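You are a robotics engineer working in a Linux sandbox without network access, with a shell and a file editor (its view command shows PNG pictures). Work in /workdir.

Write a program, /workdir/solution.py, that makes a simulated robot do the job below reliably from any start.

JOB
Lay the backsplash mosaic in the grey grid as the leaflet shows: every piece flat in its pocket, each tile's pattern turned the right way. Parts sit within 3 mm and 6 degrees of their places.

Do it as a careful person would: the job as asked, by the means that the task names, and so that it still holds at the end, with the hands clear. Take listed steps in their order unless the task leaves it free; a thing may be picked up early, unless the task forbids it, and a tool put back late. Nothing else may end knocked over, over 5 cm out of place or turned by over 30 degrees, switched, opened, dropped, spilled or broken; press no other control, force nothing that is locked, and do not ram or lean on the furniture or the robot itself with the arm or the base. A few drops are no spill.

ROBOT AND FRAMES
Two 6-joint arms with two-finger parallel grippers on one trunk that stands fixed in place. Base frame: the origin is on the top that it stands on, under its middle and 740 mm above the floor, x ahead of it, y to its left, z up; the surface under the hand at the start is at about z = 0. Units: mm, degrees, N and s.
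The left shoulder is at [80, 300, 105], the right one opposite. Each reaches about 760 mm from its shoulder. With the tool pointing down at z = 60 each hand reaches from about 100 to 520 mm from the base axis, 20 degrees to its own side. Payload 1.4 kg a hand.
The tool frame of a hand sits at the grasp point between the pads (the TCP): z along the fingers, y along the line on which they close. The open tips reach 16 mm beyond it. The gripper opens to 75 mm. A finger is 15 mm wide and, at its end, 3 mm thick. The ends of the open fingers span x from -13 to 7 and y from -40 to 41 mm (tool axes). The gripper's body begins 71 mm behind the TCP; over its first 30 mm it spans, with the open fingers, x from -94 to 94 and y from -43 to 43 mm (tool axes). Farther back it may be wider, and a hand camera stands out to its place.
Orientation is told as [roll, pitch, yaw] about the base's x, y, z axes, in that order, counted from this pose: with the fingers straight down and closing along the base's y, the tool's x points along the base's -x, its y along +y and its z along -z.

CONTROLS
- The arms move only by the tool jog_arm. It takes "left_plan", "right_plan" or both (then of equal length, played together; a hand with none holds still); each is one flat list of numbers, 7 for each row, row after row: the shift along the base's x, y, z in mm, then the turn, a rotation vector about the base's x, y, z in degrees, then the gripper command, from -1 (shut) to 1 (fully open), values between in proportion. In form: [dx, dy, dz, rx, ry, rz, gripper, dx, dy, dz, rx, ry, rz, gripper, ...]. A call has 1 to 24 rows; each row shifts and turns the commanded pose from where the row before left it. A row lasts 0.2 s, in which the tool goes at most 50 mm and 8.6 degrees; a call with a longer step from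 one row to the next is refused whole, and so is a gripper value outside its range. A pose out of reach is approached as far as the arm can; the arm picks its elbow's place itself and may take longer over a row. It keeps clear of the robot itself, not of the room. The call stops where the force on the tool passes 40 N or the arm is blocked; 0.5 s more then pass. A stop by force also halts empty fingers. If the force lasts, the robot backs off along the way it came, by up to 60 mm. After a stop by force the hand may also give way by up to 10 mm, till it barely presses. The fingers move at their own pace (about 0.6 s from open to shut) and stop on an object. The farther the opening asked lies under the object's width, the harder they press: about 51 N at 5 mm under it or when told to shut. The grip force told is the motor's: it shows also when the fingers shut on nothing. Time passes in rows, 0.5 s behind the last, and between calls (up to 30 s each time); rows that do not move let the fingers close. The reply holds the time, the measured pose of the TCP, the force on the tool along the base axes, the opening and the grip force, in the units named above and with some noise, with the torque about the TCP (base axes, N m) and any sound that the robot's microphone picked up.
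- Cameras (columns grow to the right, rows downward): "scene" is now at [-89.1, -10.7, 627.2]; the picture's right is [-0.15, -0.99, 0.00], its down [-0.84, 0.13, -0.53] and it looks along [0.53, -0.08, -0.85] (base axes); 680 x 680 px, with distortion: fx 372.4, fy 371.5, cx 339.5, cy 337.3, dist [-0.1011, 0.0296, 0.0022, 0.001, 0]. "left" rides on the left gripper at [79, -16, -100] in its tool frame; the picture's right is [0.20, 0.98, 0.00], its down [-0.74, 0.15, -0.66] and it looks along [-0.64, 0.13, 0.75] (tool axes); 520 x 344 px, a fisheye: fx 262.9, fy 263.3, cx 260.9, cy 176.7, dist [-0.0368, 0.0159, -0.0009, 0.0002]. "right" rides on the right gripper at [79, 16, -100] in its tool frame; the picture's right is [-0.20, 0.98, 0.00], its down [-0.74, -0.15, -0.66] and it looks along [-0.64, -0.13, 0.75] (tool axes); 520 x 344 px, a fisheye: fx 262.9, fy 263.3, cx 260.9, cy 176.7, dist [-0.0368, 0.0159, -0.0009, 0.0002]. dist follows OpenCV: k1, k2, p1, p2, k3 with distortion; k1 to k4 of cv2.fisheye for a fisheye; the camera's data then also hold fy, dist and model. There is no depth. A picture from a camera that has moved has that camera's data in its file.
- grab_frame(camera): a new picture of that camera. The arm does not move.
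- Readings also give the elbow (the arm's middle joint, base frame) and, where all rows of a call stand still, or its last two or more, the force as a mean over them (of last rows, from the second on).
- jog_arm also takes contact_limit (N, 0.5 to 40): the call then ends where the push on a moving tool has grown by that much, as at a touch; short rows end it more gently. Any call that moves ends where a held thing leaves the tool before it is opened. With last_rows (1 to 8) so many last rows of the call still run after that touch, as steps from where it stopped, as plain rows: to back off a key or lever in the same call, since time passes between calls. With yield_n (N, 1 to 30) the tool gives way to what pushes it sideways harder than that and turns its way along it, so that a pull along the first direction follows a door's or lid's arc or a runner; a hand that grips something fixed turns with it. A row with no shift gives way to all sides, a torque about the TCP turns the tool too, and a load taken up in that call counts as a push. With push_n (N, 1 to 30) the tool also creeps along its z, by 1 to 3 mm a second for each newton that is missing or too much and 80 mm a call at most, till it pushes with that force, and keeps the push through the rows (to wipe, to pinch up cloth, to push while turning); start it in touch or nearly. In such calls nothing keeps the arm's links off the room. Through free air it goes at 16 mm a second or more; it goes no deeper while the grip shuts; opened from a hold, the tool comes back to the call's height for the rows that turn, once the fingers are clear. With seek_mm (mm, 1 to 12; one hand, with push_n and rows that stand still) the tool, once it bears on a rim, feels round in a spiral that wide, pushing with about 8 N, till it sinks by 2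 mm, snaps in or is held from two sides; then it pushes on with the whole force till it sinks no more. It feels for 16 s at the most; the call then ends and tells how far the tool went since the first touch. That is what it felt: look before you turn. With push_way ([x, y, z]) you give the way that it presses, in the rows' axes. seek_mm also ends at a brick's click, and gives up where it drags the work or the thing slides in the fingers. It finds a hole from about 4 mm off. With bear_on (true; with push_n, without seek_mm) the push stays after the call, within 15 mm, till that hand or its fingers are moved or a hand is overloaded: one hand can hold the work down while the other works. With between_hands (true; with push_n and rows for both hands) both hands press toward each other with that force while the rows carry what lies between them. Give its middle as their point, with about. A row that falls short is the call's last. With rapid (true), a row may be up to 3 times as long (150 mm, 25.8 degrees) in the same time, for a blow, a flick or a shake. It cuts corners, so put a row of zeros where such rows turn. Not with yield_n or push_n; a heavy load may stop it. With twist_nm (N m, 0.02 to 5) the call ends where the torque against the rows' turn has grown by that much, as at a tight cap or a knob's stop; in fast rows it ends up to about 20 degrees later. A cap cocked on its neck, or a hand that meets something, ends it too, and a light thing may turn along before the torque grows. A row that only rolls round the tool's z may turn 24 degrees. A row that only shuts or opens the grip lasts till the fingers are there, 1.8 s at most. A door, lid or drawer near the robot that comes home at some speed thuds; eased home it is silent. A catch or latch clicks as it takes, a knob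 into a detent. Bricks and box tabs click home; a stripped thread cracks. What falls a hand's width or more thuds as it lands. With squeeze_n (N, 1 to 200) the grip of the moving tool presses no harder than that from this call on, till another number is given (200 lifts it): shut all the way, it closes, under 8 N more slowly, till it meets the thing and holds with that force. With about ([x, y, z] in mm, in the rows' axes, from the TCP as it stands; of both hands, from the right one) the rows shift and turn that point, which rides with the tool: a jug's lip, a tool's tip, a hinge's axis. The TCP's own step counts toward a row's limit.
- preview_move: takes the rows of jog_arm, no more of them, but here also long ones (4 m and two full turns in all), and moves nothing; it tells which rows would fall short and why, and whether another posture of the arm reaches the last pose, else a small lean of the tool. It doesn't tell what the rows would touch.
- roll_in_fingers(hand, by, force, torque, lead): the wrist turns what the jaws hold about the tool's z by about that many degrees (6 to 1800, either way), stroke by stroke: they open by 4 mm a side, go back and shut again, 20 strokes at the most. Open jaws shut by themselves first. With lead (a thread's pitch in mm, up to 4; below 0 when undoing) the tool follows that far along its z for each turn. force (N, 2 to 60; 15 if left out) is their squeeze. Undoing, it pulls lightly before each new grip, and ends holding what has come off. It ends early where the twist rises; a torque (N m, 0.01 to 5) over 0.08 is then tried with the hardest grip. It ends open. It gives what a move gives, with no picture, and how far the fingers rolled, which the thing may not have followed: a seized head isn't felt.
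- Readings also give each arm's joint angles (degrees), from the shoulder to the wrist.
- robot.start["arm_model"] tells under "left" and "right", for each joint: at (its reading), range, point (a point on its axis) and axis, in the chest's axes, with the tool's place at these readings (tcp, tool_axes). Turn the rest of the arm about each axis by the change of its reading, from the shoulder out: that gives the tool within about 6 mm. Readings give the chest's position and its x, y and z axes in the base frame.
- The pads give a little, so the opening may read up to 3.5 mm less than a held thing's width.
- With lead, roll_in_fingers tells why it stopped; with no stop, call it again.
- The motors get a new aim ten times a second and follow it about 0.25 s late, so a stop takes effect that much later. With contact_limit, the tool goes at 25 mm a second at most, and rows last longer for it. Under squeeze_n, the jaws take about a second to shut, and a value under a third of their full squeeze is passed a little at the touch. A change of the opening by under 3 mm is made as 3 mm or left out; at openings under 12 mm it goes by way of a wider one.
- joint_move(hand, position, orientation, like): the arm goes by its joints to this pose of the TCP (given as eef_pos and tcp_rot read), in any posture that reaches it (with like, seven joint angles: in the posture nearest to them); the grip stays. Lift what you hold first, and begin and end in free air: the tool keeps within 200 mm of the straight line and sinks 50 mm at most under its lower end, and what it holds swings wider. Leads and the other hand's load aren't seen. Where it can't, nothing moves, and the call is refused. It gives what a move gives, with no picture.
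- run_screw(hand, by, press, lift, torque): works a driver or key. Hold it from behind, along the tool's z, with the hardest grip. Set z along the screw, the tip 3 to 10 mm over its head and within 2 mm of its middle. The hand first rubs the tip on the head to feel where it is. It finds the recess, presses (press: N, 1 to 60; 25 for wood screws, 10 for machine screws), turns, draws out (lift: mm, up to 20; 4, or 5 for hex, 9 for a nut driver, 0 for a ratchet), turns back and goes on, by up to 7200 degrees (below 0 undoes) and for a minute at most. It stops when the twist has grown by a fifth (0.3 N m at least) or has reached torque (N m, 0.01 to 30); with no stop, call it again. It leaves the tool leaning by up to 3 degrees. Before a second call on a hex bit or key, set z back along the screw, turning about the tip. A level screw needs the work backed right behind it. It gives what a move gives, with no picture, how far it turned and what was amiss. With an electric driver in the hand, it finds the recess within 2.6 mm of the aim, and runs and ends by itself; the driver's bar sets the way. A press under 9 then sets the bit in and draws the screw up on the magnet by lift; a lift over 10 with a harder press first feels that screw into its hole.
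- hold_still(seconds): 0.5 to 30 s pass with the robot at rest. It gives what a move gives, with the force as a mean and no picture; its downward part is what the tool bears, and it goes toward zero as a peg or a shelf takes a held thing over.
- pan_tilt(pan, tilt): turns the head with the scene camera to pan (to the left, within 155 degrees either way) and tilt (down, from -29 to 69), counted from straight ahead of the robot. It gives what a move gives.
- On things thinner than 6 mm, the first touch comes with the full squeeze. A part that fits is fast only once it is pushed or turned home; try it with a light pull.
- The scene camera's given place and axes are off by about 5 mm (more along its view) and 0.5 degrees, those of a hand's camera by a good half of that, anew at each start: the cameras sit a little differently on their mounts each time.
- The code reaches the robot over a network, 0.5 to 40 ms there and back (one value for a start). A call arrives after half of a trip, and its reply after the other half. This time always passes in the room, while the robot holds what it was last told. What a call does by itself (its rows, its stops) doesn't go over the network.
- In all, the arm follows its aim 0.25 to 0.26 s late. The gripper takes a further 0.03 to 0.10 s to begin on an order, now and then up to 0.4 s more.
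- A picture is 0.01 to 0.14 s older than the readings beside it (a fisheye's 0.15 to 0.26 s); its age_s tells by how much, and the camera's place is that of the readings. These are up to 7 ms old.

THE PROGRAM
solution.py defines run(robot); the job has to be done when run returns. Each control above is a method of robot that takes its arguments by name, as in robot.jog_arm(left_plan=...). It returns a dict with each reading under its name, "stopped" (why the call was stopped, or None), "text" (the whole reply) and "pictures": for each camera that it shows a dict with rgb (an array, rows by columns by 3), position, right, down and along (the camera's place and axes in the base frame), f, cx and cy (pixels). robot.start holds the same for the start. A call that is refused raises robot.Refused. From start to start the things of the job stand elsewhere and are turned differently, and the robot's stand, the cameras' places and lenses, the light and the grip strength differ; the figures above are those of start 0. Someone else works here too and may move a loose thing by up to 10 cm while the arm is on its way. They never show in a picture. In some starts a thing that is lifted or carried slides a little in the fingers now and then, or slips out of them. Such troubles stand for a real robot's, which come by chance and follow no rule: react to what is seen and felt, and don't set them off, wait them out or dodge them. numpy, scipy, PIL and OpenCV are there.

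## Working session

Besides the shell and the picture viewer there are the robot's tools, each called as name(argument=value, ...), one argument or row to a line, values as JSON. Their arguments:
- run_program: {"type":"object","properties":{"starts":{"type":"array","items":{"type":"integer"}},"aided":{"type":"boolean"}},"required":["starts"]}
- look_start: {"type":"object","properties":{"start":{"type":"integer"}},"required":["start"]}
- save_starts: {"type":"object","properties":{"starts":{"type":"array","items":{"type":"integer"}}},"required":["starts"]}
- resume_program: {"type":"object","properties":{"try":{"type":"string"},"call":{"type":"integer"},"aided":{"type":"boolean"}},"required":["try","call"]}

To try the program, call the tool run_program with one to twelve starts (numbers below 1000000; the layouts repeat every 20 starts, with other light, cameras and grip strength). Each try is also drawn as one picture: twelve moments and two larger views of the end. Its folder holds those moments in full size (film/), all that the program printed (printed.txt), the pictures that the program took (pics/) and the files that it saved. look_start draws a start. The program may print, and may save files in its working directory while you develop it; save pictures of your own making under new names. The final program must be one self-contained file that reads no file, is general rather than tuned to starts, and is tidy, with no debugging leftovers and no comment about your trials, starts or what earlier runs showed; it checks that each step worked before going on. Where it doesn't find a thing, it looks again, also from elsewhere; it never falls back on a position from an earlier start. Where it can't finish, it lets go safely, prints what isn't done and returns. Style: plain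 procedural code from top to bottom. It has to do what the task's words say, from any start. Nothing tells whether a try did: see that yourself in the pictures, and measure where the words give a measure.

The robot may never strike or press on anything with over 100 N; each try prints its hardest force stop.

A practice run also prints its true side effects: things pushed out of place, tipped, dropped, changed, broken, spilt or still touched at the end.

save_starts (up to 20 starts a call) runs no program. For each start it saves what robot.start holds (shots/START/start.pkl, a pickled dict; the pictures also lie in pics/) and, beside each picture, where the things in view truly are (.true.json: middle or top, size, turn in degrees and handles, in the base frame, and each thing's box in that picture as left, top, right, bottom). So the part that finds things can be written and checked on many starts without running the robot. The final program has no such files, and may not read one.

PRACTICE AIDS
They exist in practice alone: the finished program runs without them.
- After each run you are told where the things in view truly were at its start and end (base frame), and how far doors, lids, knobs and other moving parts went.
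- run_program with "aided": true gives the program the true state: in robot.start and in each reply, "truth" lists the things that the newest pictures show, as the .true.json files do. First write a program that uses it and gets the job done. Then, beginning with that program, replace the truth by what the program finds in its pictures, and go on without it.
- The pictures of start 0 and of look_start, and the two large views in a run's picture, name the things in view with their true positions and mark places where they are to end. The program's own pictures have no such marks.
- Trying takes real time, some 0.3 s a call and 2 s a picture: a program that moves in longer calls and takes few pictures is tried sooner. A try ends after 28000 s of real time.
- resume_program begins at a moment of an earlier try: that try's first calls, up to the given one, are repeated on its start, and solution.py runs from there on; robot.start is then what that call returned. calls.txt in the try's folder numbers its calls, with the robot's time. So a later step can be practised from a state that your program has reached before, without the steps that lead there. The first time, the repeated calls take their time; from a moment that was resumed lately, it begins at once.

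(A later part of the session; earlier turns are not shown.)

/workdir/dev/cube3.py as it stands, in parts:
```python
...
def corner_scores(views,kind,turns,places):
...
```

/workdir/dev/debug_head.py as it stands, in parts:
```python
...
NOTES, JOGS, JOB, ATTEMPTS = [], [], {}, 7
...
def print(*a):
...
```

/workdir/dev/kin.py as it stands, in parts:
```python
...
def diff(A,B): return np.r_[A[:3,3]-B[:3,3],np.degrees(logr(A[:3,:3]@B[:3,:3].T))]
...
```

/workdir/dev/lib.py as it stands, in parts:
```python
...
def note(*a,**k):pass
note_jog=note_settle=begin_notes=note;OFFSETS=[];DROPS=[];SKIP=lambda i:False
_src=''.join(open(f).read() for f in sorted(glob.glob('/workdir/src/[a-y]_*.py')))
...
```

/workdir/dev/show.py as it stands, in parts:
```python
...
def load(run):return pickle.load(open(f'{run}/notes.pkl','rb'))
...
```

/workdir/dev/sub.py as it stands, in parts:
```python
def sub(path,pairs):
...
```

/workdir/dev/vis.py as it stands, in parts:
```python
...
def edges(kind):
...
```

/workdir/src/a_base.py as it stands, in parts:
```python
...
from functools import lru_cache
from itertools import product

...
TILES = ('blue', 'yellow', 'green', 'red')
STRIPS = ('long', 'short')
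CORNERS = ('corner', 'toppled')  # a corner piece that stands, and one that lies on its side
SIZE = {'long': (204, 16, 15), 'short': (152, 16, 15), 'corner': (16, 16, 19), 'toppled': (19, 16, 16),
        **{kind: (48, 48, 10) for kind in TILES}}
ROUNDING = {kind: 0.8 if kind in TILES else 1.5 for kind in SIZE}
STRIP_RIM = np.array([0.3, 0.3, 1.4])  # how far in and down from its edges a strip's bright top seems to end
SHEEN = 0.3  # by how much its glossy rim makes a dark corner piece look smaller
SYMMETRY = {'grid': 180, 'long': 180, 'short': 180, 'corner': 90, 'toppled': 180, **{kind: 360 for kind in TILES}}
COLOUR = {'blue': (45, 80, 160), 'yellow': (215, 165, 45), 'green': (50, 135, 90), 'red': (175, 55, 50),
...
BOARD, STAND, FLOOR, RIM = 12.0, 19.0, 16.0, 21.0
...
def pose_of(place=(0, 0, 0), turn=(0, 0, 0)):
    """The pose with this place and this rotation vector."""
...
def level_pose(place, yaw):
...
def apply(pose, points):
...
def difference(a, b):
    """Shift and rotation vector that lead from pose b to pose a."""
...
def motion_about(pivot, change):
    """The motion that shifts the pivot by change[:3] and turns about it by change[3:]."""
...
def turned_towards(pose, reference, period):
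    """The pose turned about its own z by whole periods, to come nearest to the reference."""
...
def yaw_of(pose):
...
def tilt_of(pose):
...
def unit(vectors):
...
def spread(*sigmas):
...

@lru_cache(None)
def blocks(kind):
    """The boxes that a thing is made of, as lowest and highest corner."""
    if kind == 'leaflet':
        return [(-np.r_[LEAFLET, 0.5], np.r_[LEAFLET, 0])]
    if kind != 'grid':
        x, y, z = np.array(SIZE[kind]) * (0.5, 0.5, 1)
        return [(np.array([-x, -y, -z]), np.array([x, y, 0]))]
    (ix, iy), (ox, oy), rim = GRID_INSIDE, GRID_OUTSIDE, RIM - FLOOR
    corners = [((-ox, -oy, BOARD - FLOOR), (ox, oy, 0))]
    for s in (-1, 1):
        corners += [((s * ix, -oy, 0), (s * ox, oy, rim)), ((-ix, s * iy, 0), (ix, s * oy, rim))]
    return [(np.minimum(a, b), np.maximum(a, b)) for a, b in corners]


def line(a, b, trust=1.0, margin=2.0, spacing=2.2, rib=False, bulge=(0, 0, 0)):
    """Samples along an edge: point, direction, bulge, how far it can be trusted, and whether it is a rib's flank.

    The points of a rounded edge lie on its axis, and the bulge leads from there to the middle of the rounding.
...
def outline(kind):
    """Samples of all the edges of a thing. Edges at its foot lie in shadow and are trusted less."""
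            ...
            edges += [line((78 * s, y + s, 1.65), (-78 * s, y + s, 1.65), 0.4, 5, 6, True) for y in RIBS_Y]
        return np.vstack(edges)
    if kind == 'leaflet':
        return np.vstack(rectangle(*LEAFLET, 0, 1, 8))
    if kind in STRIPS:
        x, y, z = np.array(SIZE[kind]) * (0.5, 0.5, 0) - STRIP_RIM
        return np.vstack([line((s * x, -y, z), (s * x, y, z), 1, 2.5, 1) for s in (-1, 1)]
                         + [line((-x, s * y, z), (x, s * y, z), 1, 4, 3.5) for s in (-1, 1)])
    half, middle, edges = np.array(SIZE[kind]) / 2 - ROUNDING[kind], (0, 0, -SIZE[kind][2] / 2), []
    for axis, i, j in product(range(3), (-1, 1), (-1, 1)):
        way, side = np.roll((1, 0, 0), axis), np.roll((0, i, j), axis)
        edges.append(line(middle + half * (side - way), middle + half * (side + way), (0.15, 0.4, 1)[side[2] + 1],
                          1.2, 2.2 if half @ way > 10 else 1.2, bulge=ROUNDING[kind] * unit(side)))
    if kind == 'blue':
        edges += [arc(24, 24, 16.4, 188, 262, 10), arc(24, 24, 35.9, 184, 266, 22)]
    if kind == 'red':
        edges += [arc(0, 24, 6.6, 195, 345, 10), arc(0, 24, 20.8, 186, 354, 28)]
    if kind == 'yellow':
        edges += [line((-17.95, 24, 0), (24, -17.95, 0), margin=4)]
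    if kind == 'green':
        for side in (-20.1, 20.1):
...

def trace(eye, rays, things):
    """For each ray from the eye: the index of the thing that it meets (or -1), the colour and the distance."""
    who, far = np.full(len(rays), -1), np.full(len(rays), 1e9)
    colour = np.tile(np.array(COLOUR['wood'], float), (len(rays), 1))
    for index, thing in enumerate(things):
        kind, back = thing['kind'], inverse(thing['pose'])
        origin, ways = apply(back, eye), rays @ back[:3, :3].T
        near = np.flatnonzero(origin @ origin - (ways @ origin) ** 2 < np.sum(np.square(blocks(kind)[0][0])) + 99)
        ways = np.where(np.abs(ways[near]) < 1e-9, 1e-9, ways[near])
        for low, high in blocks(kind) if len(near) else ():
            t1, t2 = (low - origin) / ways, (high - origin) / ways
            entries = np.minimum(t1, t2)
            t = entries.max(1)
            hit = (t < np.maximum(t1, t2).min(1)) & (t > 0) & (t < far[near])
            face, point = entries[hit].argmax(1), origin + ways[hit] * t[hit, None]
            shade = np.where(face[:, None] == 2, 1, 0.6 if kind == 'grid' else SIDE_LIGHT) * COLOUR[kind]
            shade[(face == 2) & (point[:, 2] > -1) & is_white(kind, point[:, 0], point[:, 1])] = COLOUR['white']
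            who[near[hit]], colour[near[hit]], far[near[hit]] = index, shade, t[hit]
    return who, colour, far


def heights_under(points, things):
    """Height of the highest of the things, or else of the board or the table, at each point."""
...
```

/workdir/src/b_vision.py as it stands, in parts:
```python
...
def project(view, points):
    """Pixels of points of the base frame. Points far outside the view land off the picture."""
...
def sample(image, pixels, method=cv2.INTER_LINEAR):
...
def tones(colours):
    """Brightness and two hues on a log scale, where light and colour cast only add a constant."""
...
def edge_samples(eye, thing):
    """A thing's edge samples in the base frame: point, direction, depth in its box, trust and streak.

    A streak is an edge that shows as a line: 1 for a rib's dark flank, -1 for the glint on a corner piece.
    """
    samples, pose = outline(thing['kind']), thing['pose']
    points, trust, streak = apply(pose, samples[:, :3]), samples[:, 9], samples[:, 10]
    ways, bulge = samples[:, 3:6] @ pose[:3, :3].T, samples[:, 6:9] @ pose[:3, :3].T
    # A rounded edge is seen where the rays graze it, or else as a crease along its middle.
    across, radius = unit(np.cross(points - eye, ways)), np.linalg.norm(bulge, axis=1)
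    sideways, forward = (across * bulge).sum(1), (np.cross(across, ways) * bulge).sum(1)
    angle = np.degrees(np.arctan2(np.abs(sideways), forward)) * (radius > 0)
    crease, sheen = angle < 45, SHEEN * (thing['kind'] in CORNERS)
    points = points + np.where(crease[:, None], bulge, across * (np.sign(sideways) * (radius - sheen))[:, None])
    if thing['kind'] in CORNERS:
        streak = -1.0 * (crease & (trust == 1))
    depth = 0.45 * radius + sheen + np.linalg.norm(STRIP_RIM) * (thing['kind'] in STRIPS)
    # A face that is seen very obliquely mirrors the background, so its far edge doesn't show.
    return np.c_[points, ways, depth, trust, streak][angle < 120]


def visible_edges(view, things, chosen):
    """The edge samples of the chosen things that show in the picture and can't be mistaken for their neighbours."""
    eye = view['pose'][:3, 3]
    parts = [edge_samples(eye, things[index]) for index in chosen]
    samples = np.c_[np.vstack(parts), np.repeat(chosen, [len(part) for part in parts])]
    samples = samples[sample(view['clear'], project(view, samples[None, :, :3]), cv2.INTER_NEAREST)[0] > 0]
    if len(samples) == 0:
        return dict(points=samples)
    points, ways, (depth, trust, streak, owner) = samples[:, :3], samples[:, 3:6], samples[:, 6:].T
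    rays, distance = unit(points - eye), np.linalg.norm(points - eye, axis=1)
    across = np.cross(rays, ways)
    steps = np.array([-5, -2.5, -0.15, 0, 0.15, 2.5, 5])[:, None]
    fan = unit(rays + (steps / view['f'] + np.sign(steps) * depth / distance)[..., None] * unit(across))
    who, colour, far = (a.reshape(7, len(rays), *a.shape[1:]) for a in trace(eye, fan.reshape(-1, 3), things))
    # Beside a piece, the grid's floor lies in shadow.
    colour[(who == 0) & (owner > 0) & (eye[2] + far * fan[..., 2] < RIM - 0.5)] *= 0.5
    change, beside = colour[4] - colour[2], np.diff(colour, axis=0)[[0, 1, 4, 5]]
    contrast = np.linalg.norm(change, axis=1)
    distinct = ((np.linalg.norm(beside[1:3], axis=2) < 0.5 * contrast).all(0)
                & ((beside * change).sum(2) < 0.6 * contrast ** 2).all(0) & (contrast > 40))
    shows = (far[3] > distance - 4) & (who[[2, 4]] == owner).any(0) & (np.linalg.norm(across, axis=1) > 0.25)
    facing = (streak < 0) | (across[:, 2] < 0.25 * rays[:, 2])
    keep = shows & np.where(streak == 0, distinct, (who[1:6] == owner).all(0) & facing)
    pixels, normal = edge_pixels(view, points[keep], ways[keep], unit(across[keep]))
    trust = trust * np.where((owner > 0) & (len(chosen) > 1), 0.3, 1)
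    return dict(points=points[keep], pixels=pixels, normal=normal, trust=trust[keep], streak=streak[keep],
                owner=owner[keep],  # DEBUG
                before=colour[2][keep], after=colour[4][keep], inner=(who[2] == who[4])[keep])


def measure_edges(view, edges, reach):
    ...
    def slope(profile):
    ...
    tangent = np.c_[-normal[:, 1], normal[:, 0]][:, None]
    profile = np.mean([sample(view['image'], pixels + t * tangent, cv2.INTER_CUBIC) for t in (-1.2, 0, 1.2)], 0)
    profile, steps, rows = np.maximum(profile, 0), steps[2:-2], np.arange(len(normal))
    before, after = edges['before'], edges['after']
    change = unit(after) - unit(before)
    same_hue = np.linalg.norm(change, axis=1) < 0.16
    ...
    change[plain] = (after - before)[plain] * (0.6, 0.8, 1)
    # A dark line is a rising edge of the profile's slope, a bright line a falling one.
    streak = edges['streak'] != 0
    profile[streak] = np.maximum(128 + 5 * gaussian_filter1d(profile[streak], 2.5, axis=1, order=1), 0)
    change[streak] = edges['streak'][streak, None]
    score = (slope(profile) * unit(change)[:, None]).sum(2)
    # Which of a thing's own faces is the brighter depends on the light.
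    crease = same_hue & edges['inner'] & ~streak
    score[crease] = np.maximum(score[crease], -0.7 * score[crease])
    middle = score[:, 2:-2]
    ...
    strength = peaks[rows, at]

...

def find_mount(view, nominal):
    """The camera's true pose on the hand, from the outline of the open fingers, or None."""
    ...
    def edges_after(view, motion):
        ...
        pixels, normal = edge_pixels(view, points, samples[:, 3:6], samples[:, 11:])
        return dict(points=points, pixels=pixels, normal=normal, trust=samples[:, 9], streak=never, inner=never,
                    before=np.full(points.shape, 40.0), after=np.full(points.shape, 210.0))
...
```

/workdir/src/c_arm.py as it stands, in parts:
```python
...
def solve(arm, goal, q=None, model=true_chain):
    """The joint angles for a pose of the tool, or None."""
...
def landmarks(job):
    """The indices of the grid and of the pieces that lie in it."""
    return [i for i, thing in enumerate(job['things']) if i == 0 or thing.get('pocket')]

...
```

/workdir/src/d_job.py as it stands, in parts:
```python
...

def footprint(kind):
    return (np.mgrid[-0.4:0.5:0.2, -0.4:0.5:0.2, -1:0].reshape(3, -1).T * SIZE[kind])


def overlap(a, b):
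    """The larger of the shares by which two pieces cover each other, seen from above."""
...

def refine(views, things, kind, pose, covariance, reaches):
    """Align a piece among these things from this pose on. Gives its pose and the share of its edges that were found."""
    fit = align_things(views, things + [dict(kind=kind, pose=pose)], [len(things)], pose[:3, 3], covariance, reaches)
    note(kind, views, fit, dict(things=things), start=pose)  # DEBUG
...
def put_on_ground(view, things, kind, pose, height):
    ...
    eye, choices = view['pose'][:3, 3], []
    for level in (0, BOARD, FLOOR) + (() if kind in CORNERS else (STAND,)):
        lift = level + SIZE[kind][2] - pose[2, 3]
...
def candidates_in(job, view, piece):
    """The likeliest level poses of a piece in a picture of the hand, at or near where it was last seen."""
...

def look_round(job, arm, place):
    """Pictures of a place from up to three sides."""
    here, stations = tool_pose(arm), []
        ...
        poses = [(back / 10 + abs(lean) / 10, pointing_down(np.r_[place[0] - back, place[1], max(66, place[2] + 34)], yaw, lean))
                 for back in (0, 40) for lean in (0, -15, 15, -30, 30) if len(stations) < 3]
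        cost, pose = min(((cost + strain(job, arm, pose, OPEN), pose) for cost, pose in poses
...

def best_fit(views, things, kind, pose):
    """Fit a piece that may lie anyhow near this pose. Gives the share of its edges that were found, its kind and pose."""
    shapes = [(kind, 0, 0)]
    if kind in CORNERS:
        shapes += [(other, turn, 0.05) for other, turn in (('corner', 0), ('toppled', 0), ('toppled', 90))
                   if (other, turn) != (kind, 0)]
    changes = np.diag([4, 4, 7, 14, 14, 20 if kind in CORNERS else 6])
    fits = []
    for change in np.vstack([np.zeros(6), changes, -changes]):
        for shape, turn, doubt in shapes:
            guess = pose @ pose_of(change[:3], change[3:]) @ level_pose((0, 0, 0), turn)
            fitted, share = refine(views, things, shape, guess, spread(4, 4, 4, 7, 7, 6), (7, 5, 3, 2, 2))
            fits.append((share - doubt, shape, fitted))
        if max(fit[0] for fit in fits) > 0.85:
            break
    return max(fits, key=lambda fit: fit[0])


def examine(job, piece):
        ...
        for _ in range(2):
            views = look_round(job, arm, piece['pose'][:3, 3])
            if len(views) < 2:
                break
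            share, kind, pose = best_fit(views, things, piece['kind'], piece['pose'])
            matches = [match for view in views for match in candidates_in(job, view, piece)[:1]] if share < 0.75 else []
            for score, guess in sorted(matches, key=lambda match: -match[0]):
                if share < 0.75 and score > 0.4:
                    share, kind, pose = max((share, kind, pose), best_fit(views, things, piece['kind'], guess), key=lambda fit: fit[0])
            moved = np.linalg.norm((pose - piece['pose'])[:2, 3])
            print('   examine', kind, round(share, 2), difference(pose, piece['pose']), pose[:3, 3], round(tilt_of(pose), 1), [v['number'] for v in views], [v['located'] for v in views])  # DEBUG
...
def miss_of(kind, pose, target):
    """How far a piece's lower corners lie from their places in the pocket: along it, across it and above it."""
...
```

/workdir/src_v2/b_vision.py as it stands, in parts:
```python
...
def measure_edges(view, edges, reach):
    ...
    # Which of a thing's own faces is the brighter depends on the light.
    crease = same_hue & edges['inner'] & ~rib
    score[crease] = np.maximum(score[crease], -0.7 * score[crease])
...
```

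```bash
cd /workdir; cp -r src src_v5; python3 - <<'E'
import sys;sys.path.insert(0,'dev')
from sub import sub
sub('src/a_base.py',[
("from itertools import product","from itertools import combinations, permutations, product"),
("ROUNDING = {kind: 0.8 if kind in TILES else 1.5 for kind in SIZE}\n","TILE_ROUNDING, CORNER_ROUNDING = 0.8, 1.5\n"),
("SHEEN = 0.3  # by how much its glossy rim makes a dark corner piece look smaller\n",""),
("""    half, middle, edges = np.array(SIZE[kind]) / 2 - ROUNDING[kind], (0, 0, -SIZE[kind][2] / 2), []""",
 """    half, middle, edges = np.array(SIZE[kind]) / 2 - TILE_ROUNDING, (0, 0, -SIZE[kind][2] / 2), []"""),
("bulge=ROUNDING[kind] * unit(side)))","bulge=TILE_ROUNDING * unit(side)))"),
("""def trace(eye, rays, things):""",'''@lru_cache(None)
def probes(kind):
    """For each half of each border of a corner piece's faces: five rows of points that lead inward, and the normal."""
    half, rows, normals = np.array(SIZE[kind]) / 2, [], []
    for (up, out, along), i, j, k in product(permutations(np.eye(3)), (-1, 1), (-1, 1), (-1, 1)):
        across = out @ half - np.array([1.3, 2.1, 3.1, 4.1, 5.1])[:, None, None]
        lengths = (along @ half - 2.2) * np.array([0.2, 0.55, 0.9])[:, None]
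        rows.append(i * up * half + j * out * across + k * along * lengths - (0, 0, half[2]))
        normals.append(i * up)
    return np.array(rows), np.array(normals)


def footprint(kind):
    """Points all over a piece's underside."""
    return np.mgrid[-0.4:0.5:0.2, -0.4:0.5:0.2, -1:0].reshape(3, -1).T * SIZE[kind]


def trace(eye, rays, things):'''),
])
sub('src/b_vision.py',[
('''    """A thing's edge samples in the base frame: point, direction, depth in its box, trust and streak.

    A streak is an edge that shows as a line: 1 for a rib's dark flank, -1 for the glint on a corner piece.
    """
    samples, pose = outline(thing['kind']), thing['pose']
    points, trust, streak = apply(pose, samples[:, :3]), samples[:, 9], samples[:, 10]
    ways, bulge = samples[:, 3:6] @ pose[:3, :3].T, samples[:, 6:9] @ pose[:3, :3].T
''','''    """A thing's edge samples in the base frame: point, direction, depth in its box, trust, and whether it is a rib's."""
    samples, pose = outline(thing['kind']), thing['pose']
    points, ways, bulge = apply(pose, samples[:, :3]), samples[:, 3:6] @ pose[:3, :3].T, samples[:, 6:9] @ pose[:3, :3].T
'''),
("""    crease, sheen = angle < 45, SHEEN * (thing['kind'] in CORNERS)
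    points = points + np.where(crease[:, None], bulge, across * (np.sign(sideways) * (radius - sheen))[:, None])
    if thing['kind'] in CORNERS:
        streak = -1.0 * (crease & (trust == 1))
    depth = 0.45 * radius + sheen + np.linalg.norm(STRIP_RIM) * (thing['kind'] in STRIPS)
""","""    points = points + np.where(angle[:, None] < 45, bulge, across * (np.sign(sideways) * radius)[:, None])
    depth = 0.45 * radius + np.linalg.norm(STRIP_RIM) * (thing['kind'] in STRIPS)
"""),
("np.c_[points, ways, depth, trust, streak][angle < 120]","np.c_[points, ways, depth, samples[:, 9:]][angle < 120]"),
("(depth, trust, streak, owner) =","(depth, trust, rib, owner) ="),
("""    facing = (streak < 0) | (across[:, 2] < 0.25 * rays[:, 2])
    keep = shows & np.where(streak == 0, distinct, (who[1:6] == owner).all(0) & facing)
""","""    keep = shows & np.where(rib, (who[1:6] == owner).all(0) & (across[:, 2] < 0.25 * rays[:, 2]), distinct)
"""),
("trust=trust[keep], streak=streak[keep],","trust=trust[keep], rib=rib[keep] > 0,"),
("""    # A dark line is a rising edge of the profile's slope, a bright line a falling one.
    streak = edges['streak'] != 0
    profile[streak] = np.maximum(128 + 5 * gaussian_filter1d(profile[streak], 2.5, axis=1, order=1), 0)
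    change[streak] = edges['streak'][streak, None]
""","""    # A rib's flank shows as a dark line, which is a rising edge of the profile's slope.
    rib = edges['rib']
    profile[rib], change[rib] = np.maximum(128 + 5 * gaussian_filter1d(profile[rib], 2.5, axis=1, order=1), 0), 1
"""),
("same_hue & edges['inner'] & ~streak","same_hue & edges['inner'] & ~rib"),
("trust=samples[:, 9], streak=never,","trust=samples[:, 9], rib=never,"),
("""def find_mount(view, nominal):""",'''def corner_scores(views, kind, turns, places):
    """How well a corner piece fits the pictures at each of these poses: about 1 where it lies, and below 0.5 elsewhere.

    Its glossy faces mirror their surroundings, so all that is asked is that they are smooth and end at their borders.
    """
    (rows, normals), total, weights = probes(kind), 0, 2 * len(views)
    normals, borders = normals @ turns.transpose(0, 2, 1), rows[:, 0, 1] @ turns.transpose(0, 2, 1) + places[:, None]
    for view in views:
        facing = (normals * unit(view['pose'][:3, 3] - borders)).sum(2)
        weight = np.clip((facing - 0.15) / 0.35, 0, 1) * (0.3 + 0.7 * np.maximum(normals[..., 2], 0) ** 2)
        guess, border = np.nonzero(weight)
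        pixels = project(view, rows[border].reshape(-1, 15, 3) @ turns[guess].transpose(0, 2, 1) + places[guess, None])
        weight = weight[guess, border] * sample(view['clear'], pixels, cv2.INTER_NEAREST).all(1)
        profile = sample(view['tones'], pixels).reshape(-1, 5, 3, 3).mean(2)
        change = np.diff(profile, axis=1) * np.outer((1.25, 1, 1, 1), (27, 10, 14))
        # The rounded rim is mostly brighter than the face.
        change[:, 0, 0] *= np.where(change[:, 0, 0] > 0, 0.6, 1)
        busy = 1 - 1 / (1 + (change ** 2).sum(2))
        total = total + np.bincount(guess, weight * (busy[:, 0] - busy[:, 2:].mean(1)), len(places))
        weights = weights + np.bincount(guess, weight, len(places))
    return 2.7 * total / weights


def align_corner(views, things, kind, pose, covariance):
    """The pose near this one at which a corner piece fits best, and its score, by a random search that narrows down."""
    random, root, half = np.random.default_rng(0), np.linalg.cholesky(covariance), np.array(SIZE[kind]) / 2
    views = [dict(view, tones=cv2.GaussianBlur(tones(view['image']), None, 0.85)) for view in views]
    # Only on the grid is the height of the ground known well enough to keep the piece above it.
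    ground = heights_under(apply(pose, footprint(kind)), things).min()
    ground = ground - 0.2 if ground > BOARD else -np.inf
    stride = np.minimum(0.5, np.array([1.2, 1.2, 1.2, 6, 6, 5]) / np.sqrt(np.diag(covariance)))
    kept, scores = np.zeros((0, 6)), []
    tries = random.normal(size=(600, 6)) @ root.T * np.linspace(0, 1.2, 600)[:, None]
    for step in range(11):
        turns = Rotation.from_rotvec(tries[:, 3:], degrees=True).as_matrix() @ pose[:3, :3]
        height = turns[:, 2, 2] * half[2] + np.abs(turns[:, 2]) @ (half - CORNER_ROUNDING) + CORNER_ROUNDING
        tries[:, 2] = np.maximum(tries[:, 2], ground + height - pose[2, 3])
        unlikely = 0.005 * (np.linalg.solve(root, tries.T) ** 2).sum(0)
        scores = np.r_[scores, corner_scores(views, kind, turns, pose[:3, 3] + tries[:, :3]) - unlikely]
        best = np.argsort(-scores)[:int(3 + 30 * 0.7 ** step)]
        kept, scores = np.vstack([kept, tries])[best], scores[best]
        tries = random.choice(kept, 200) + random.normal(size=(200, 6)) @ root.T * stride * 0.76 ** step
    return motion_about(pose[:3, 3], kept[0]) @ pose, scores[0]


def find_mount(view, nominal):'''),
])
sub('src/c_arm.py',[
('''    """The indices of the grid and of the pieces that lie in it."""
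    return [i for i, thing in enumerate(job['things']) if i == 0 or thing.get('pocket')]''',
'''    """The indices of the grid and of the tiles and strips that lie in it."""
    return [i for i, thing in enumerate(job['things']) if i == 0 or thing.get('pocket') and thing['kind'] not in CORNERS]'''),
])
sub('src/d_job.py',[
("""def footprint(kind):
    return (np.mgrid[-0.4:0.5:0.2, -0.4:0.5:0.2, -1:0].reshape(3, -1).T * SIZE[kind])


""",""),
('''def refine(views, things, kind, pose, covariance, reaches):
    """Align a piece among these things from this pose on. Gives its pose and the share of its edges that were found."""
''','''def refine(views, things, kind, pose, covariance, reaches=()):
    """Align a piece among these things from this pose on. Gives its pose and the share of its edges that were found."""
    if kind in CORNERS:
        return note_corner(kind, views, things, pose, align_corner(views, things, kind, pose, covariance))  # DEBUG
        return align_corner(views, things, kind, pose, covariance)
'''),
("for level in (0, BOARD, FLOOR) + (() if kind in CORNERS else (STAND,)):","for level in (0, BOARD, FLOOR, STAND):"),
('''def look_round(job, arm, place):
    """Pictures of a place from up to three sides."""''','''def look_round(job, arm, place, count):
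    """Pictures of a place from up to so many sides."""'''),
("if len(stations) < 3]","if len(stations) < count]"),
('''def best_fit(views, things, kind, pose):
    """Fit a piece that may lie anyhow near this pose. Gives the share of its edges that were found, its kind and pose."""
    shapes = [(kind, 0, 0)]
    if kind in CORNERS:
        shapes += [(other, turn, 0.05) for other, turn in (('corner', 0), ('toppled', 0), ('toppled', 90))
                   if (other, turn) != (kind, 0)]
    changes = np.diag([4, 4, 7, 14, 14, 20 if kind in CORNERS else 6])
    fits = []
    for change in np.vstack([np.zeros(6), changes, -changes]):
        for shape, turn, doubt in shapes:
            guess = pose @ pose_of(change[:3], change[3:]) @ level_pose((0, 0, 0), turn)
            fitted, share = refine(views, things, shape, guess, spread(4, 4, 4, 7, 7, 6), (7, 5, 3, 2, 2))
            fits.append((share - doubt, shape, fitted))
        if max(fit[0] for fit in fits) > 0.85:
            break
    return max(fits, key=lambda fit: fit[0])
''','''def corner_fits(views, things, pose):
    """Fits of a corner piece that stands or lies on its side, level or tilted. The unlikelier ones are marked down."""
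    ground = np.median(heights_under(apply(pose, footprint('corner')), things))
    for kind, turn in (('corner', 0), ('toppled', 0), ('toppled', 90)):
        doubt = 0.1 * (kind == 'toppled' and ground > 0)
        flat = level_pose(np.r_[pose[:2, 3], ground + SIZE[kind][2]], yaw_of(pose) + turn)
        flat, share = refine(views, things, kind, flat, spread(3.5, 3.5, 0.3 if ground == FLOOR else 1.5, 0.1, 0.1, 12))
        yield share - doubt, kind, flat
        for guess in (flat, pose @ level_pose((0, 0, 0), turn)):
            tilted, share = refine(views, things, kind, guess, spread(2.5, 2.5, 2.5, 13, 13, 6))
            yield share - doubt - (0.06 if ground > BOARD else 0.15), kind, tilted


def best_fit(views, things, kind, pose):
    """Fit a piece that may lie anyhow near this pose. Gives the share of its edges that were found, its kind and pose."""
    if kind in CORNERS:
        return max(corner_fits(views, things, pose), key=lambda fit: fit[0])
    changes, fits = np.diag([4, 4, 7, 14, 14, 6]), []
    for change in np.vstack([np.zeros(6), changes, -changes]):
        guess = pose @ pose_of(change[:3], change[3:])
        fitted, share = refine(views, things, kind, guess, spread(4, 4, 4, 7, 7, 6), (7, 5, 3, 2, 2))
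        fits.append((share, kind, fitted))
        if share > 0.85:
            break
    return max(fits, key=lambda fit: fit[0])


def sightings(job, views, piece):
    """Likely poses of a piece, best first. Where two pictures show it, the lines of sight tell its height."""
    seen = [(score, pose, view['pose'][:3, 3]) for view in views for score, pose in candidates_in(job, view, piece)[:2]]
    found = [(score, pose) for score, pose, _ in seen if score > 0.4]
    for (score, pose, eye), (other_score, other, other_eye) in combinations(sorted(seen, key=lambda s: -s[0]), 2):
        rays = np.c_[pose[:3, 3] - eye, other_eye - other[:3, 3]]
        lengths = np.linalg.lstsq(rays, other_eye - eye, rcond=None)[0]
        place, gap = eye + lengths[0] * rays[:, 0], other_eye - eye - rays @ lengths
        if np.linalg.norm(gap) < 5 and 5 < place[2] < 65:
            found.append((score + 0.4 * other_score, level_pose(place + gap / 2, yaw_of(pose))))
    poses = []
    for _, pose in sorted(found, key=lambda match: -match[0]):
        if all(np.abs(difference(pose, turned_towards(p, pose, SYMMETRY[piece['kind']]))).max() > 5 for p in poses):
            poses.append(pose)
    return poses[:4]
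'''),
("""            views = look_round(job, arm, piece['pose'][:3, 3])
""","""            views = look_round(job, arm, piece['pose'][:3, 3], 5 if piece['kind'] in CORNERS else 3)
"""),
("""            matches = [match for view in views for match in candidates_in(job, view, piece)[:1]] if share < 0.75 else []
            for score, guess in sorted(matches, key=lambda match: -match[0]):
                if share < 0.75 and score > 0.4:
                    share, kind, pose = max((share, kind, pose), best_fit(views, things, piece['kind'], guess), key=lambda fit: fit[0])
""","""            good = 1.1 if kind in CORNERS else 0.75
            for guess in sightings(job, views, piece) if share < good else ():
                if share < good:
                    fit = best_fit(views, things, piece['kind'], guess)
                    share, kind, pose = fit if fit[0] > share + 0.03 else (share, kind, pose)
"""),
])
E
cat >> dev/debug.py <<'E'
def note_corner(kind, views, things, start, result):
    note(kind, views, None, dict(things=things), start=start); NOTES[-1].update(result=result, caller=sys._getframe(2).f_code.co_name)
    return result
E
ls dev/debug*; cat dev/build.py; sed -i 's/^note_jog=note_settle/note_corner=lambda *a:a[-1]\nnote_jog=note_settle/' dev/lib.py
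cat > dev/y14.py <<'E'
import sys;sys.path.insert(0,'dev')
from rounds import *
import multiprocessing as mp
BAD='26:216 26:227 26:251 26:256 26:262 26:277 26:290 26:305 26:318 29:216 29:225 29:249 29:255 29:279 29:285 29:296 29:305 31:248 31:267 31:276 31:285 31:297 31:326 32:225 32:234 32:242 32:248 32:257 32:263 32:273'.split()
D=pickle.load(open('keep/cubes.pkl','rb'))
def one(k):
    c=D[k];V=[dict(v,image=v['rgb'].astype(np.float32)) for v in c['views']][:5];p0=level_pose(np.r_[c['pose'][:2,3],round(c['pose'][2,3])],yaw_of(c['pose']));t=time.time()
    F=list(corner_fits(V,c['things'],p0));s,kind,p=max(F,key=lambda f:f[0]);m=np.abs(miss_of('corner',p,p0)[:,2]).max()
    ok=kind=='corner' and m<1.8;bad=c['name'][3:] in BAD
    return '%s %s %d %s %s s%.2f z%.1f t%.0f m%.1f lev %.2f free %.2f top %.2f %.0fs %s'%(c['name'][3:],c['label'][0],len(V),'BAD' if bad else '   ',kind[0],s,p[2,3]-p0[2,3],tilt_of(p),m,F[0][0],max(F[1][0],F[2][0])-F[0][0],max(f[0] for f in F[3:])-max(f[0] for f in F[:3]),time.time()-t,'<<<' if ok==bad else '')
with mp.Pool(2) as pool:print('\n'.join(pool.map(one,range(len(D)))))
E
export OMP_NUM_THREADS=1 OPENBLAS_NUM_THREADS=1; python3 dev/y14.py
```

```text
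dev/debug.py
dev/debug_head.py
import glob,sys,re
src=''.join(open(f).read() for f in sorted(glob.glob('/workdir/src/[a-y]_*.py')))
if sys.argv[1]=='clean':
    src=''.join(l for l in src.splitlines(True) if '# DEBUG' not in l)
else:
    src+=open('/workdir/dev/debug_head.py').read()+'SKIP=lambda i:False\nOFFSETS=[]\nDROPS=[]\n'+'\n'.join(sys.argv[2:])+'\n'
compile(src,'x','exec');open('/workdir/solution.py','w').write(src)
21:172 l 5     c s1.12 z-0.2 t0 m0.2 lev 1.12 free -0.09 top -0.27 5s 
21:179 l 5     c s1.22 z-0.3 t0 m0.3 lev 1.22 free -0.12 top -0.16 4s 
21:185 l 5     c s1.45 z0.1 t0 m0.1 lev 1.45 free -0.14 top -0.33 4s 
21:195 p 5     c s1.06 z-0.2 t0 m0.2 lev 1.06 free -0.06 top -0.36 4s 
21:205 p 5     c s1.30 z-0.2 t0 m0.2 lev 1.30 free -0.06 top -0.46 4s 
21:212 l 5     c s1.41 z-0.6 t0 m0.6 lev 1.41 free -0.15 top -0.44 4s 
21:221 p 5     c s1.35 z0.2 t0 m0.2 lev 1.35 free -0.05 top -0.41 5s 
25:186 l 5     c s1.45 z-0.8 t0 m0.8 lev 1.45 free -0.15 top -0.31 4s 
25:193 l 5     c s1.30 z-0.1 t0 m0.1 lev 1.30 free -0.11 top -0.32 5s 
25:203 p 5     c s1.10 z0.0 t0 m0.0 lev 1.10 free -0.06 top -0.35 5s 
25:210 l 5     c s1.24 z-0.7 t0 m0.7 lev 1.24 free -0.14 top -0.35 5s 
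25:217 l 5     c s1.14 z-0.8 t0 m0.8 lev 1.14 free -0.14 top -0.27 5s 
25:231 p 5     c s0.89 z-0.2 t0 m0.2 lev 0.89 free -0.06 top -0.21 5s 
25:241 p 5     c s1.21 z0.2 t0 m0.2 lev 1.21 free -0.04 top -0.31 4s 
25:251 p 5     c s0.75 z-0.0 t0 m0.0 lev 0.75 free -0.04 top -0.21 4s 
40:230 l 5     c s1.49 z-0.3 t0 m0.3 lev 1.49 free -0.14 top -0.44 4s 
40:237 l 5     c s0.00 z-0.0 t0 m0.0 lev 0.00 free -0.14 top -0.08 4s 
40:252 p 5     c s1.33 z-0.1 t0 m0.1 lev 1.33 free -0.05 top -0.37 4s 
40:259 l 5     t s1.39 z-3.4 t0 m3.5 lev 0.95 free -0.07 top 0.44 5s <<<
40:265 l 5     c s1.41 z-0.4 t0 m0.4 lev 1.41 free -0.13 top -0.43 5s 
43:179 l 5     c s1.55 z-0.1 t0 m0.1 lev 1.55 free -0.14 top -0.54 4s 
43:186 l 5     c s1.47 z-0.8 t0 m0.8 lev 1.47 free -0.14 top -0.45 4s 
43:197 p 5     c s1.22 z-0.0 t0 m0.0 lev 1.22 free -0.03 top -0.28 5s 
43:204 l 5     t s1.16 z-2.4 t0 m2.4 lev 0.95 free -0.04 top 0.22 5s <<<
43:210 l 5     c s1.40 z-0.2 t0 m0.2 lev 1.40 free -0.15 top -0.43 5s 
43:224 p 5     c s1.16 z-0.2 t0 m0.2 lev 1.16 free -0.06 top -0.39 5s 
43:235 p 5     c s1.46 z0.1 t0 m0.1 lev 1.46 free -0.06 top -0.60 5s 
43:244 p 3     t s0.95 z-0.3 t11 m1.8 lev 0.92 free -0.04 top 0.03 3s <<<
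26:178 p 5     c s0.99 z-0.2 t0 m0.2 lev 0.99 free -0.06 top -0.22 4s 
26:188 p 5     c s0.99 z-0.1 t0 m0.1 lev 0.99 free -0.06 top -0.19 5s 
26:198 p 5     c s0.94 z-0.2 t0 m0.2 lev 0.94 free -0.05 top -0.32 5s 
26:208 p 4     c s1.03 z0.0 t0 m0.0 lev 1.03 free -0.05 top -0.25 3s 
26:216 p 5 BAD c s0.73 z0.9 t13 m3.4 lev 0.57 free 0.16 top -0.04 5s 
26:227 p 5 BAD c s1.04 z1.0 t8 m2.5 lev 0.95 free 0.10 top -0.18 5s 
26:242 p 5     c s1.03 z-0.0 t0 m0.0 lev 1.03 free -0.05 top -0.40 5s 
26:251 p 4 BAD c s1.32 z2.1 t19 m6.0 lev 0.98 free 0.35 top -0.42 4s 
26:256 p 5 BAD c s0.82 z0.8 t13 m3.1 lev 0.72 free 0.10 top -0.09 4s 
26:262 p 5 BAD c s1.13 z0.8 t7 m2.3 lev 1.06 free 0.07 top -0.25 4s 
26:271 p 5     c s0.85 z-0.0 t0 m0.0 lev 0.85 free -0.03 top -0.19 5s 
26:277 p 3 BAD c s1.46 z2.5 t24 m7.4 lev 0.87 free 0.59 top -0.40 3s 
26:284 p 5     c s0.93 z-0.2 t0 m0.2 lev 0.93 free -0.05 top -0.25 5s 
26:290 p 5 BAD c s1.11 z0.9 t10 m2.8 lev 0.93 free 0.17 top -0.24 5s 
26:299 p 5     c s0.96 z0.1 t0 m0.1 lev 0.96 free -0.02 top -0.30 6s 
26:305 p 4 BAD c s1.01 z2.3 t21 m6.6 lev 0.72 free 0.29 top -0.37 4s 
26:313 p 4     c s1.18 z-0.0 t0 m0.0 lev 1.18 free -0.03 top -0.26 4s 
26:318 p 5 BAD c s1.14 z1.2 t11 m3.6 lev 1.01 free 0.13 top -0.37 5s 
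29:154 p 5     c s1.29 z-0.2 t0 m0.2 lev 1.29 free -0.06 top -0.37 4s 
29:164 p 4     c s1.11 z-0.2 t0 m0.2 lev 1.11 free -0.05 top -0.20 4s 
29:173 p 5     c s1.25 z0.0 t0 m0.0 lev 1.25 free -0.04 top -0.23 4s 
29:189 p 5     c s1.09 z0.1 t0 m0.1 lev 1.09 free -0.03 top -0.37 5s 
29:198 p 5     c s1.27 z-0.2 t0 m0.2 lev 1.27 free -0.06 top -0.39 5s 
29:207 p 5     c s1.29 z-0.2 t0 m0.2 lev 1.29 free -0.06 top -0.38 5s 
29:216 p 5 BAD c s1.02 z2.2 t9 m3.9 lev 0.78 free 0.24 top -0.27 5s 
29:225 p 5 BAD c s1.05 z1.6 t23 m6.8 lev 0.70 free 0.35 top -0.02 5s 
29:234 p 4     c s1.31 z-0.0 t0 m0.0 lev 1.31 free -0.02 top -0.36 4s 
29:243 p 5     c s1.05 z-0.0 t0 m0.0 lev 1.05 free -0.06 top -0.29 5s 
29:249 p 5 BAD c s0.92 z1.6 t22 m6.3 lev 0.63 free 0.28 top -0.16 5s 
29:255 p 5 BAD c s0.90 z1.3 t21 m5.6 lev 0.72 free 0.19 top -0.08 4s 
29:264 p 5     c s1.25 z-0.1 t0 m0.1 lev 1.25 free -0.03 top -0.30 4s 
29:273 p 5     c s1.17 z-0.2 t0 m0.2 lev 1.17 free -0.06 top -0.35 5s 
29:279 p 5 BAD c s0.99 z2.6 t14 m5.5 lev 0.79 free 0.20 top -0.14 4s 
29:285 p 5 BAD t s1.24 z0.6 t30 m7.2 lev 0.79 free 0.34 top 0.11 4s 
29:296 p 4 BAD c s1.12 z1.6 t13 m4.1 lev 0.95 free 0.17 top -0.33 5s 
29:305 p 4 BAD c s0.98 z2.1 t20 m6.0 lev 0.59 free 0.39 top -0.31 5s 
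31:178 p 5     c s1.30 z0.0 t0 m0.0 lev 1.30 free -0.04 top -0.44 5s 
31:188 p 5     c s1.46 z0.1 t0 m0.1 lev 1.46 free -0.05 top -0.57 5s 
31:201 p 5     c s1.37 z0.1 t0 m0.1 lev 1.37 free -0.05 top -0.35 5s 
31:214 p 3     c s1.51 z0.1 t0 m0.1 lev 1.51 free -0.04 top -0.51 3s 
31:222 p 5     c s1.39 z-0.0 t0 m0.0 lev 1.39 free -0.04 top -0.43 5s 
31:235 p 5     c s1.49 z-0.2 t0 m0.2 lev 1.49 free -0.04 top -0.51 4s 
31:248 p 5 BAD c s1.28 z2.1 t15 m4.9 lev 0.95 free 0.33 top -0.49 5s 
31:261 p 2     c s1.15 z-0.2 t0 m0.2 lev 1.15 free -0.06 top -0.13 2s 
31:267 p 5 BAD c s1.02 z1.9 t18 m5.8 lev 0.79 free 0.23 top -0.27 5s 
31:276 p 5 BAD c s1.30 z1.9 t19 m5.9 lev 0.93 free 0.37 top -0.46 5s 
31:285 p 5 BAD c s1.41 z2.0 t15 m5.0 lev 1.00 free 0.42 top -0.57 5s 
31:294 p 2     c s1.40 z-0.2 t0 m0.2 lev 1.40 free -0.05 top -0.27 2s 
31:297 p 4 BAD c s1.16 z1.9 t23 m7.2 lev 0.71 free 0.45 top -0.35 4s 
31:305 p 5     c s1.31 z0.1 t0 m0.1 lev 1.31 free -0.04 top -0.39 5s 
31:314 p 5     c s1.08 z0.3 t0 m0.3 lev 1.08 free -0.04 top -0.34 5s 
31:323 p 2     c s0.95 z-0.2 t0 m0.2 lev 0.95 free -0.04 top -0.13 2s 
31:326 p 5 BAD c s0.94 z1.9 t19 m6.1 lev 0.74 free 0.20 top -0.18 4s 
31:335 p 5     c s1.33 z-0.2 t0 m0.2 lev 1.33 free -0.06 top -0.43 5s 
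32:156 p 5     c s1.03 z-0.2 t0 m0.2 lev 1.03 free -0.06 top -0.33 5s 
32:166 p 5     c s1.19 z-0.2 t0 m0.2 lev 1.19 free -0.06 top -0.41 5s 
32:216 p 5     c s0.97 z-0.2 t0 m0.2 lev 0.97 free -0.06 top -0.26 5s 
32:225 p 5 BAD t s1.00 z0.1 t31 m7.1 lev 0.77 free 0.15 top 0.09 4s 
32:234 p 4 BAD c s0.90 z1.4 t5 m2.3 lev 0.84 free 0.06 top -0.18 4s 
32:242 p 5 BAD t s0.89 z0.2 t29 m7.0 lev 0.67 free 0.17 top 0.05 5s 
32:248 p 5 BAD c s1.00 z0.1 t0 m0.1 lev 1.00 free -0.04 top -0.25 5s <<<
32:257 p 5 BAD t s0.87 z0.1 t28 m6.2 lev 0.76 free 0.03 top 0.09 5s 
32:263 p 5 BAD c s0.90 z1.5 t12 m3.7 lev 0.83 free 0.07 top -0.24 5s 
32:273 p 5 BAD c s1.02 z1.9 t6 m3.0 lev 0.94 free 0.09 top -0.32 4s 
```

```bash
cd /workdir; ls; ls dev src runs | head -150; wc -l src/*.py; cat dev/debug.py; cat dev/debug_head.py; cat dev/build.py
```

```text
dev
keep
pics
runs
shots
solution.py
src
src_v1
src_v2
src_v3
src_v4
src_v5
start0
dev:
an1.py
an10.py
an11.py
an12.py
an13.py
an14.py
an15.py
an16.py
an17.py
an18.py
an19.py
an2.py
an3.py
an4.py
an5.py
an6.py
an7.py
an8.py
an9.py
ba.pkl
ba.py
brief.sh
build.py
cases.py
crop.py
cube.py
cube2.py
cube3.py
data2.py
debug.py
debug_head.py
fing.py
kin.py
kin0.py
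lib.py
poses0.pkl
r1.py
r2.py
r3.py
r4.py
r5.py
r6.py
r7.py
r8.py
r9.py
rounds.py
sheet.py
show.py
sub.py
t1.py
t10.py
t2.py
t3.py
t4.py
t5.py
t6.py
t7.py
t7b.py
t8.py
t9.py
v1.py
v2.py
v3.py
vis.py
vis0.py
w1.py
x1.py
x10.py
x11.py
x12.py
x2.py
x3.py
x4.py
x5.py
x6.py
x7.py
x8.py
x9.py
y1.py
y10.py
y11.py
y12.py
y13.py
y14.py
y2.py
y3.py
y4.py
y5.py
y6.py
y7.py
y8.py
y9.py

runs:
002_start1
003_start0
004_start1
005_start0
005_start13
005_start9
006_start0
007_start0
008_start0
008_start2
009_start20
009_start21
009_start22
009_start23
009_start24
009_start30
010_start0
011_start21
011_start22
011_start23
011_start30
012_start21
012_start25
012_start40
012_start43
013_start0
014_start26
014_start29
014_start31
014_start32

src:
a_base.py
b_vision.py
c_arm.py
d_job.py
  271 src/a_base.py
  325 src/b_vision.py
  391 src/c_arm.py
  693 src/d_job.py
 1680 total
def note_corner(kind, views, things, start, result):
    note(kind, views, None, dict(things=things), start=start); NOTES[-1].update(result=result, caller=sys._getframe(2).f_code.co_name)
    return result

import pickle, sys, time, traceback
np.set_printoptions(precision=2, suppress=True, linewidth=190)
NOTES, JOGS, JOB, ATTEMPTS = [], [], {}, 7
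def setup_test(job):
    pass
def begin_notes(job):
    JOB['job'] = job; job['time'] = 0
def drop_test(job, arm, plan):
    share = DROPS.pop(0) if DROPS else None
    if share is None:
        return True
    path = route(job, arm, standing_on(plan['piece'], plan['end'], CARRY)); n = min(len(path) - 1, max(1, int(share * len(path))))
    print('   TEST DROP', share)
    jog(job, arm, path[:n], 0); arm['opening'] = SIZE[plan['piece']['kind']][1] + 12; jog(job, arm, path[n:n + 3], 0)
    set_fingers(job, arm, 0); set_fingers(job, arm, 0)
    return False
def note(tag, view, fit, job=None, arm=None, start=None):
    views = [{k: v for k, v in view.items() if k not in ('rgb', 'image', 'clear')} for view in (view if isinstance(view, list) else [view])]
    view = views[0]
    rec = dict(tag=tag, view=view, views=views, fit=fit, start=start, caller=sys._getframe(2).f_code.co_name)
    if job:
        rec['things'] = [dict(kind=t['kind'], pose=t['pose'], pocket=bool(t.get('pocket'))) for t in job['things']]
    if arm:
        rec['arm'] = {k: v for k, v in arm.items() if k in ('name', 'q', 'play', 'gap', 'mount', 'errors')}
    if fit:
        rec['fit'] = dict(fit, edges={k: v.astype(np.float32) for k, v in fit['edges'].items() if k in ('pixels', 'normal', 'offset', 'rest', 'strength', 'view', 'trust')})
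    NOTES.append(rec)
    if tag in ('grid', 'mount', 'head'):
        print('     #%d' % view.get('number', -1), tag, fit and (round(float(fit['share']), 2), fit['count']), fit and fit['x'])
def note_jog(arm, before, part, reply, arrived):
    arm['force'] = reply[arm['name'] + '_ft_force']; JOB['job']['time'] = reply['time_s']
    JOGS.append(dict(arm=arm['name'], before=before, aim0=arm['aim'], aims=np.array(part), q=arm['q'], gap=arm['gap'], opening=arm['opening'], force=arm['force'], t=reply['time_s'], held=bool(arm['held']), stopped=reply['stopped']))
    if not arrived:
        print('   STOP', str(reply['stopped'])[:90], [l[:150] for l in reply['text'].splitlines() if 'out of reach' in l], part[-1] - arm['q'], tool_pose(arm)[:3, 3], arm['gap'], arm['force'])
    for line in reply['text'].splitlines():
        if 'sound' in line.lower() or 'heard' in line.lower():
            print('   SOUND', line[:200])
def note_settle(arm, q, way, error):
    JOGS[-1].update(goal=q, way=way, error=error, bias=arm['bias'])
    print('      settle', error, arm['bias'])
_run = run
_print = print
LOG = open('log.txt', 'w')
def print(*a):
    _print(*a, file=LOG, flush=True)
def run(robot):
    t = time.time(); c = time.process_time()
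    try:
        _run(robot)
    except SystemExit:
        pass
    except Exception:
        print(traceback.format_exc()); _print(traceback.format_exc()[-600:])
    _print('real', round(time.time() - t), 'cpu', round(time.process_time() - c), 'empty', [i for i, p in enumerate(JOB['job'].get('pockets', [])) if not p['piece'] and not SKIP(i)])
    pickle.dump(NOTES, open('notes.pkl', 'wb')); pickle.dump(JOGS, open('jogs.pkl', 'wb'))
import glob,sys,re
src=''.join(open(f).read() for f in sorted(glob.glob('/workdir/src/[a-y]_*.py')))
if sys.argv[1]=='clean':
    src=''.join(l for l in src.splitlines(True) if '# DEBUG' not in l)
else:
    src+=open('/workdir/dev/debug_head.py').read()+'SKIP=lambda i:False\nOFFSETS=[]\nDROPS=[]\n'+'\n'.join(sys.argv[2:])+'\n'
compile(src,'x','exec');open('/workdir/solution.py','w').write(src)
```

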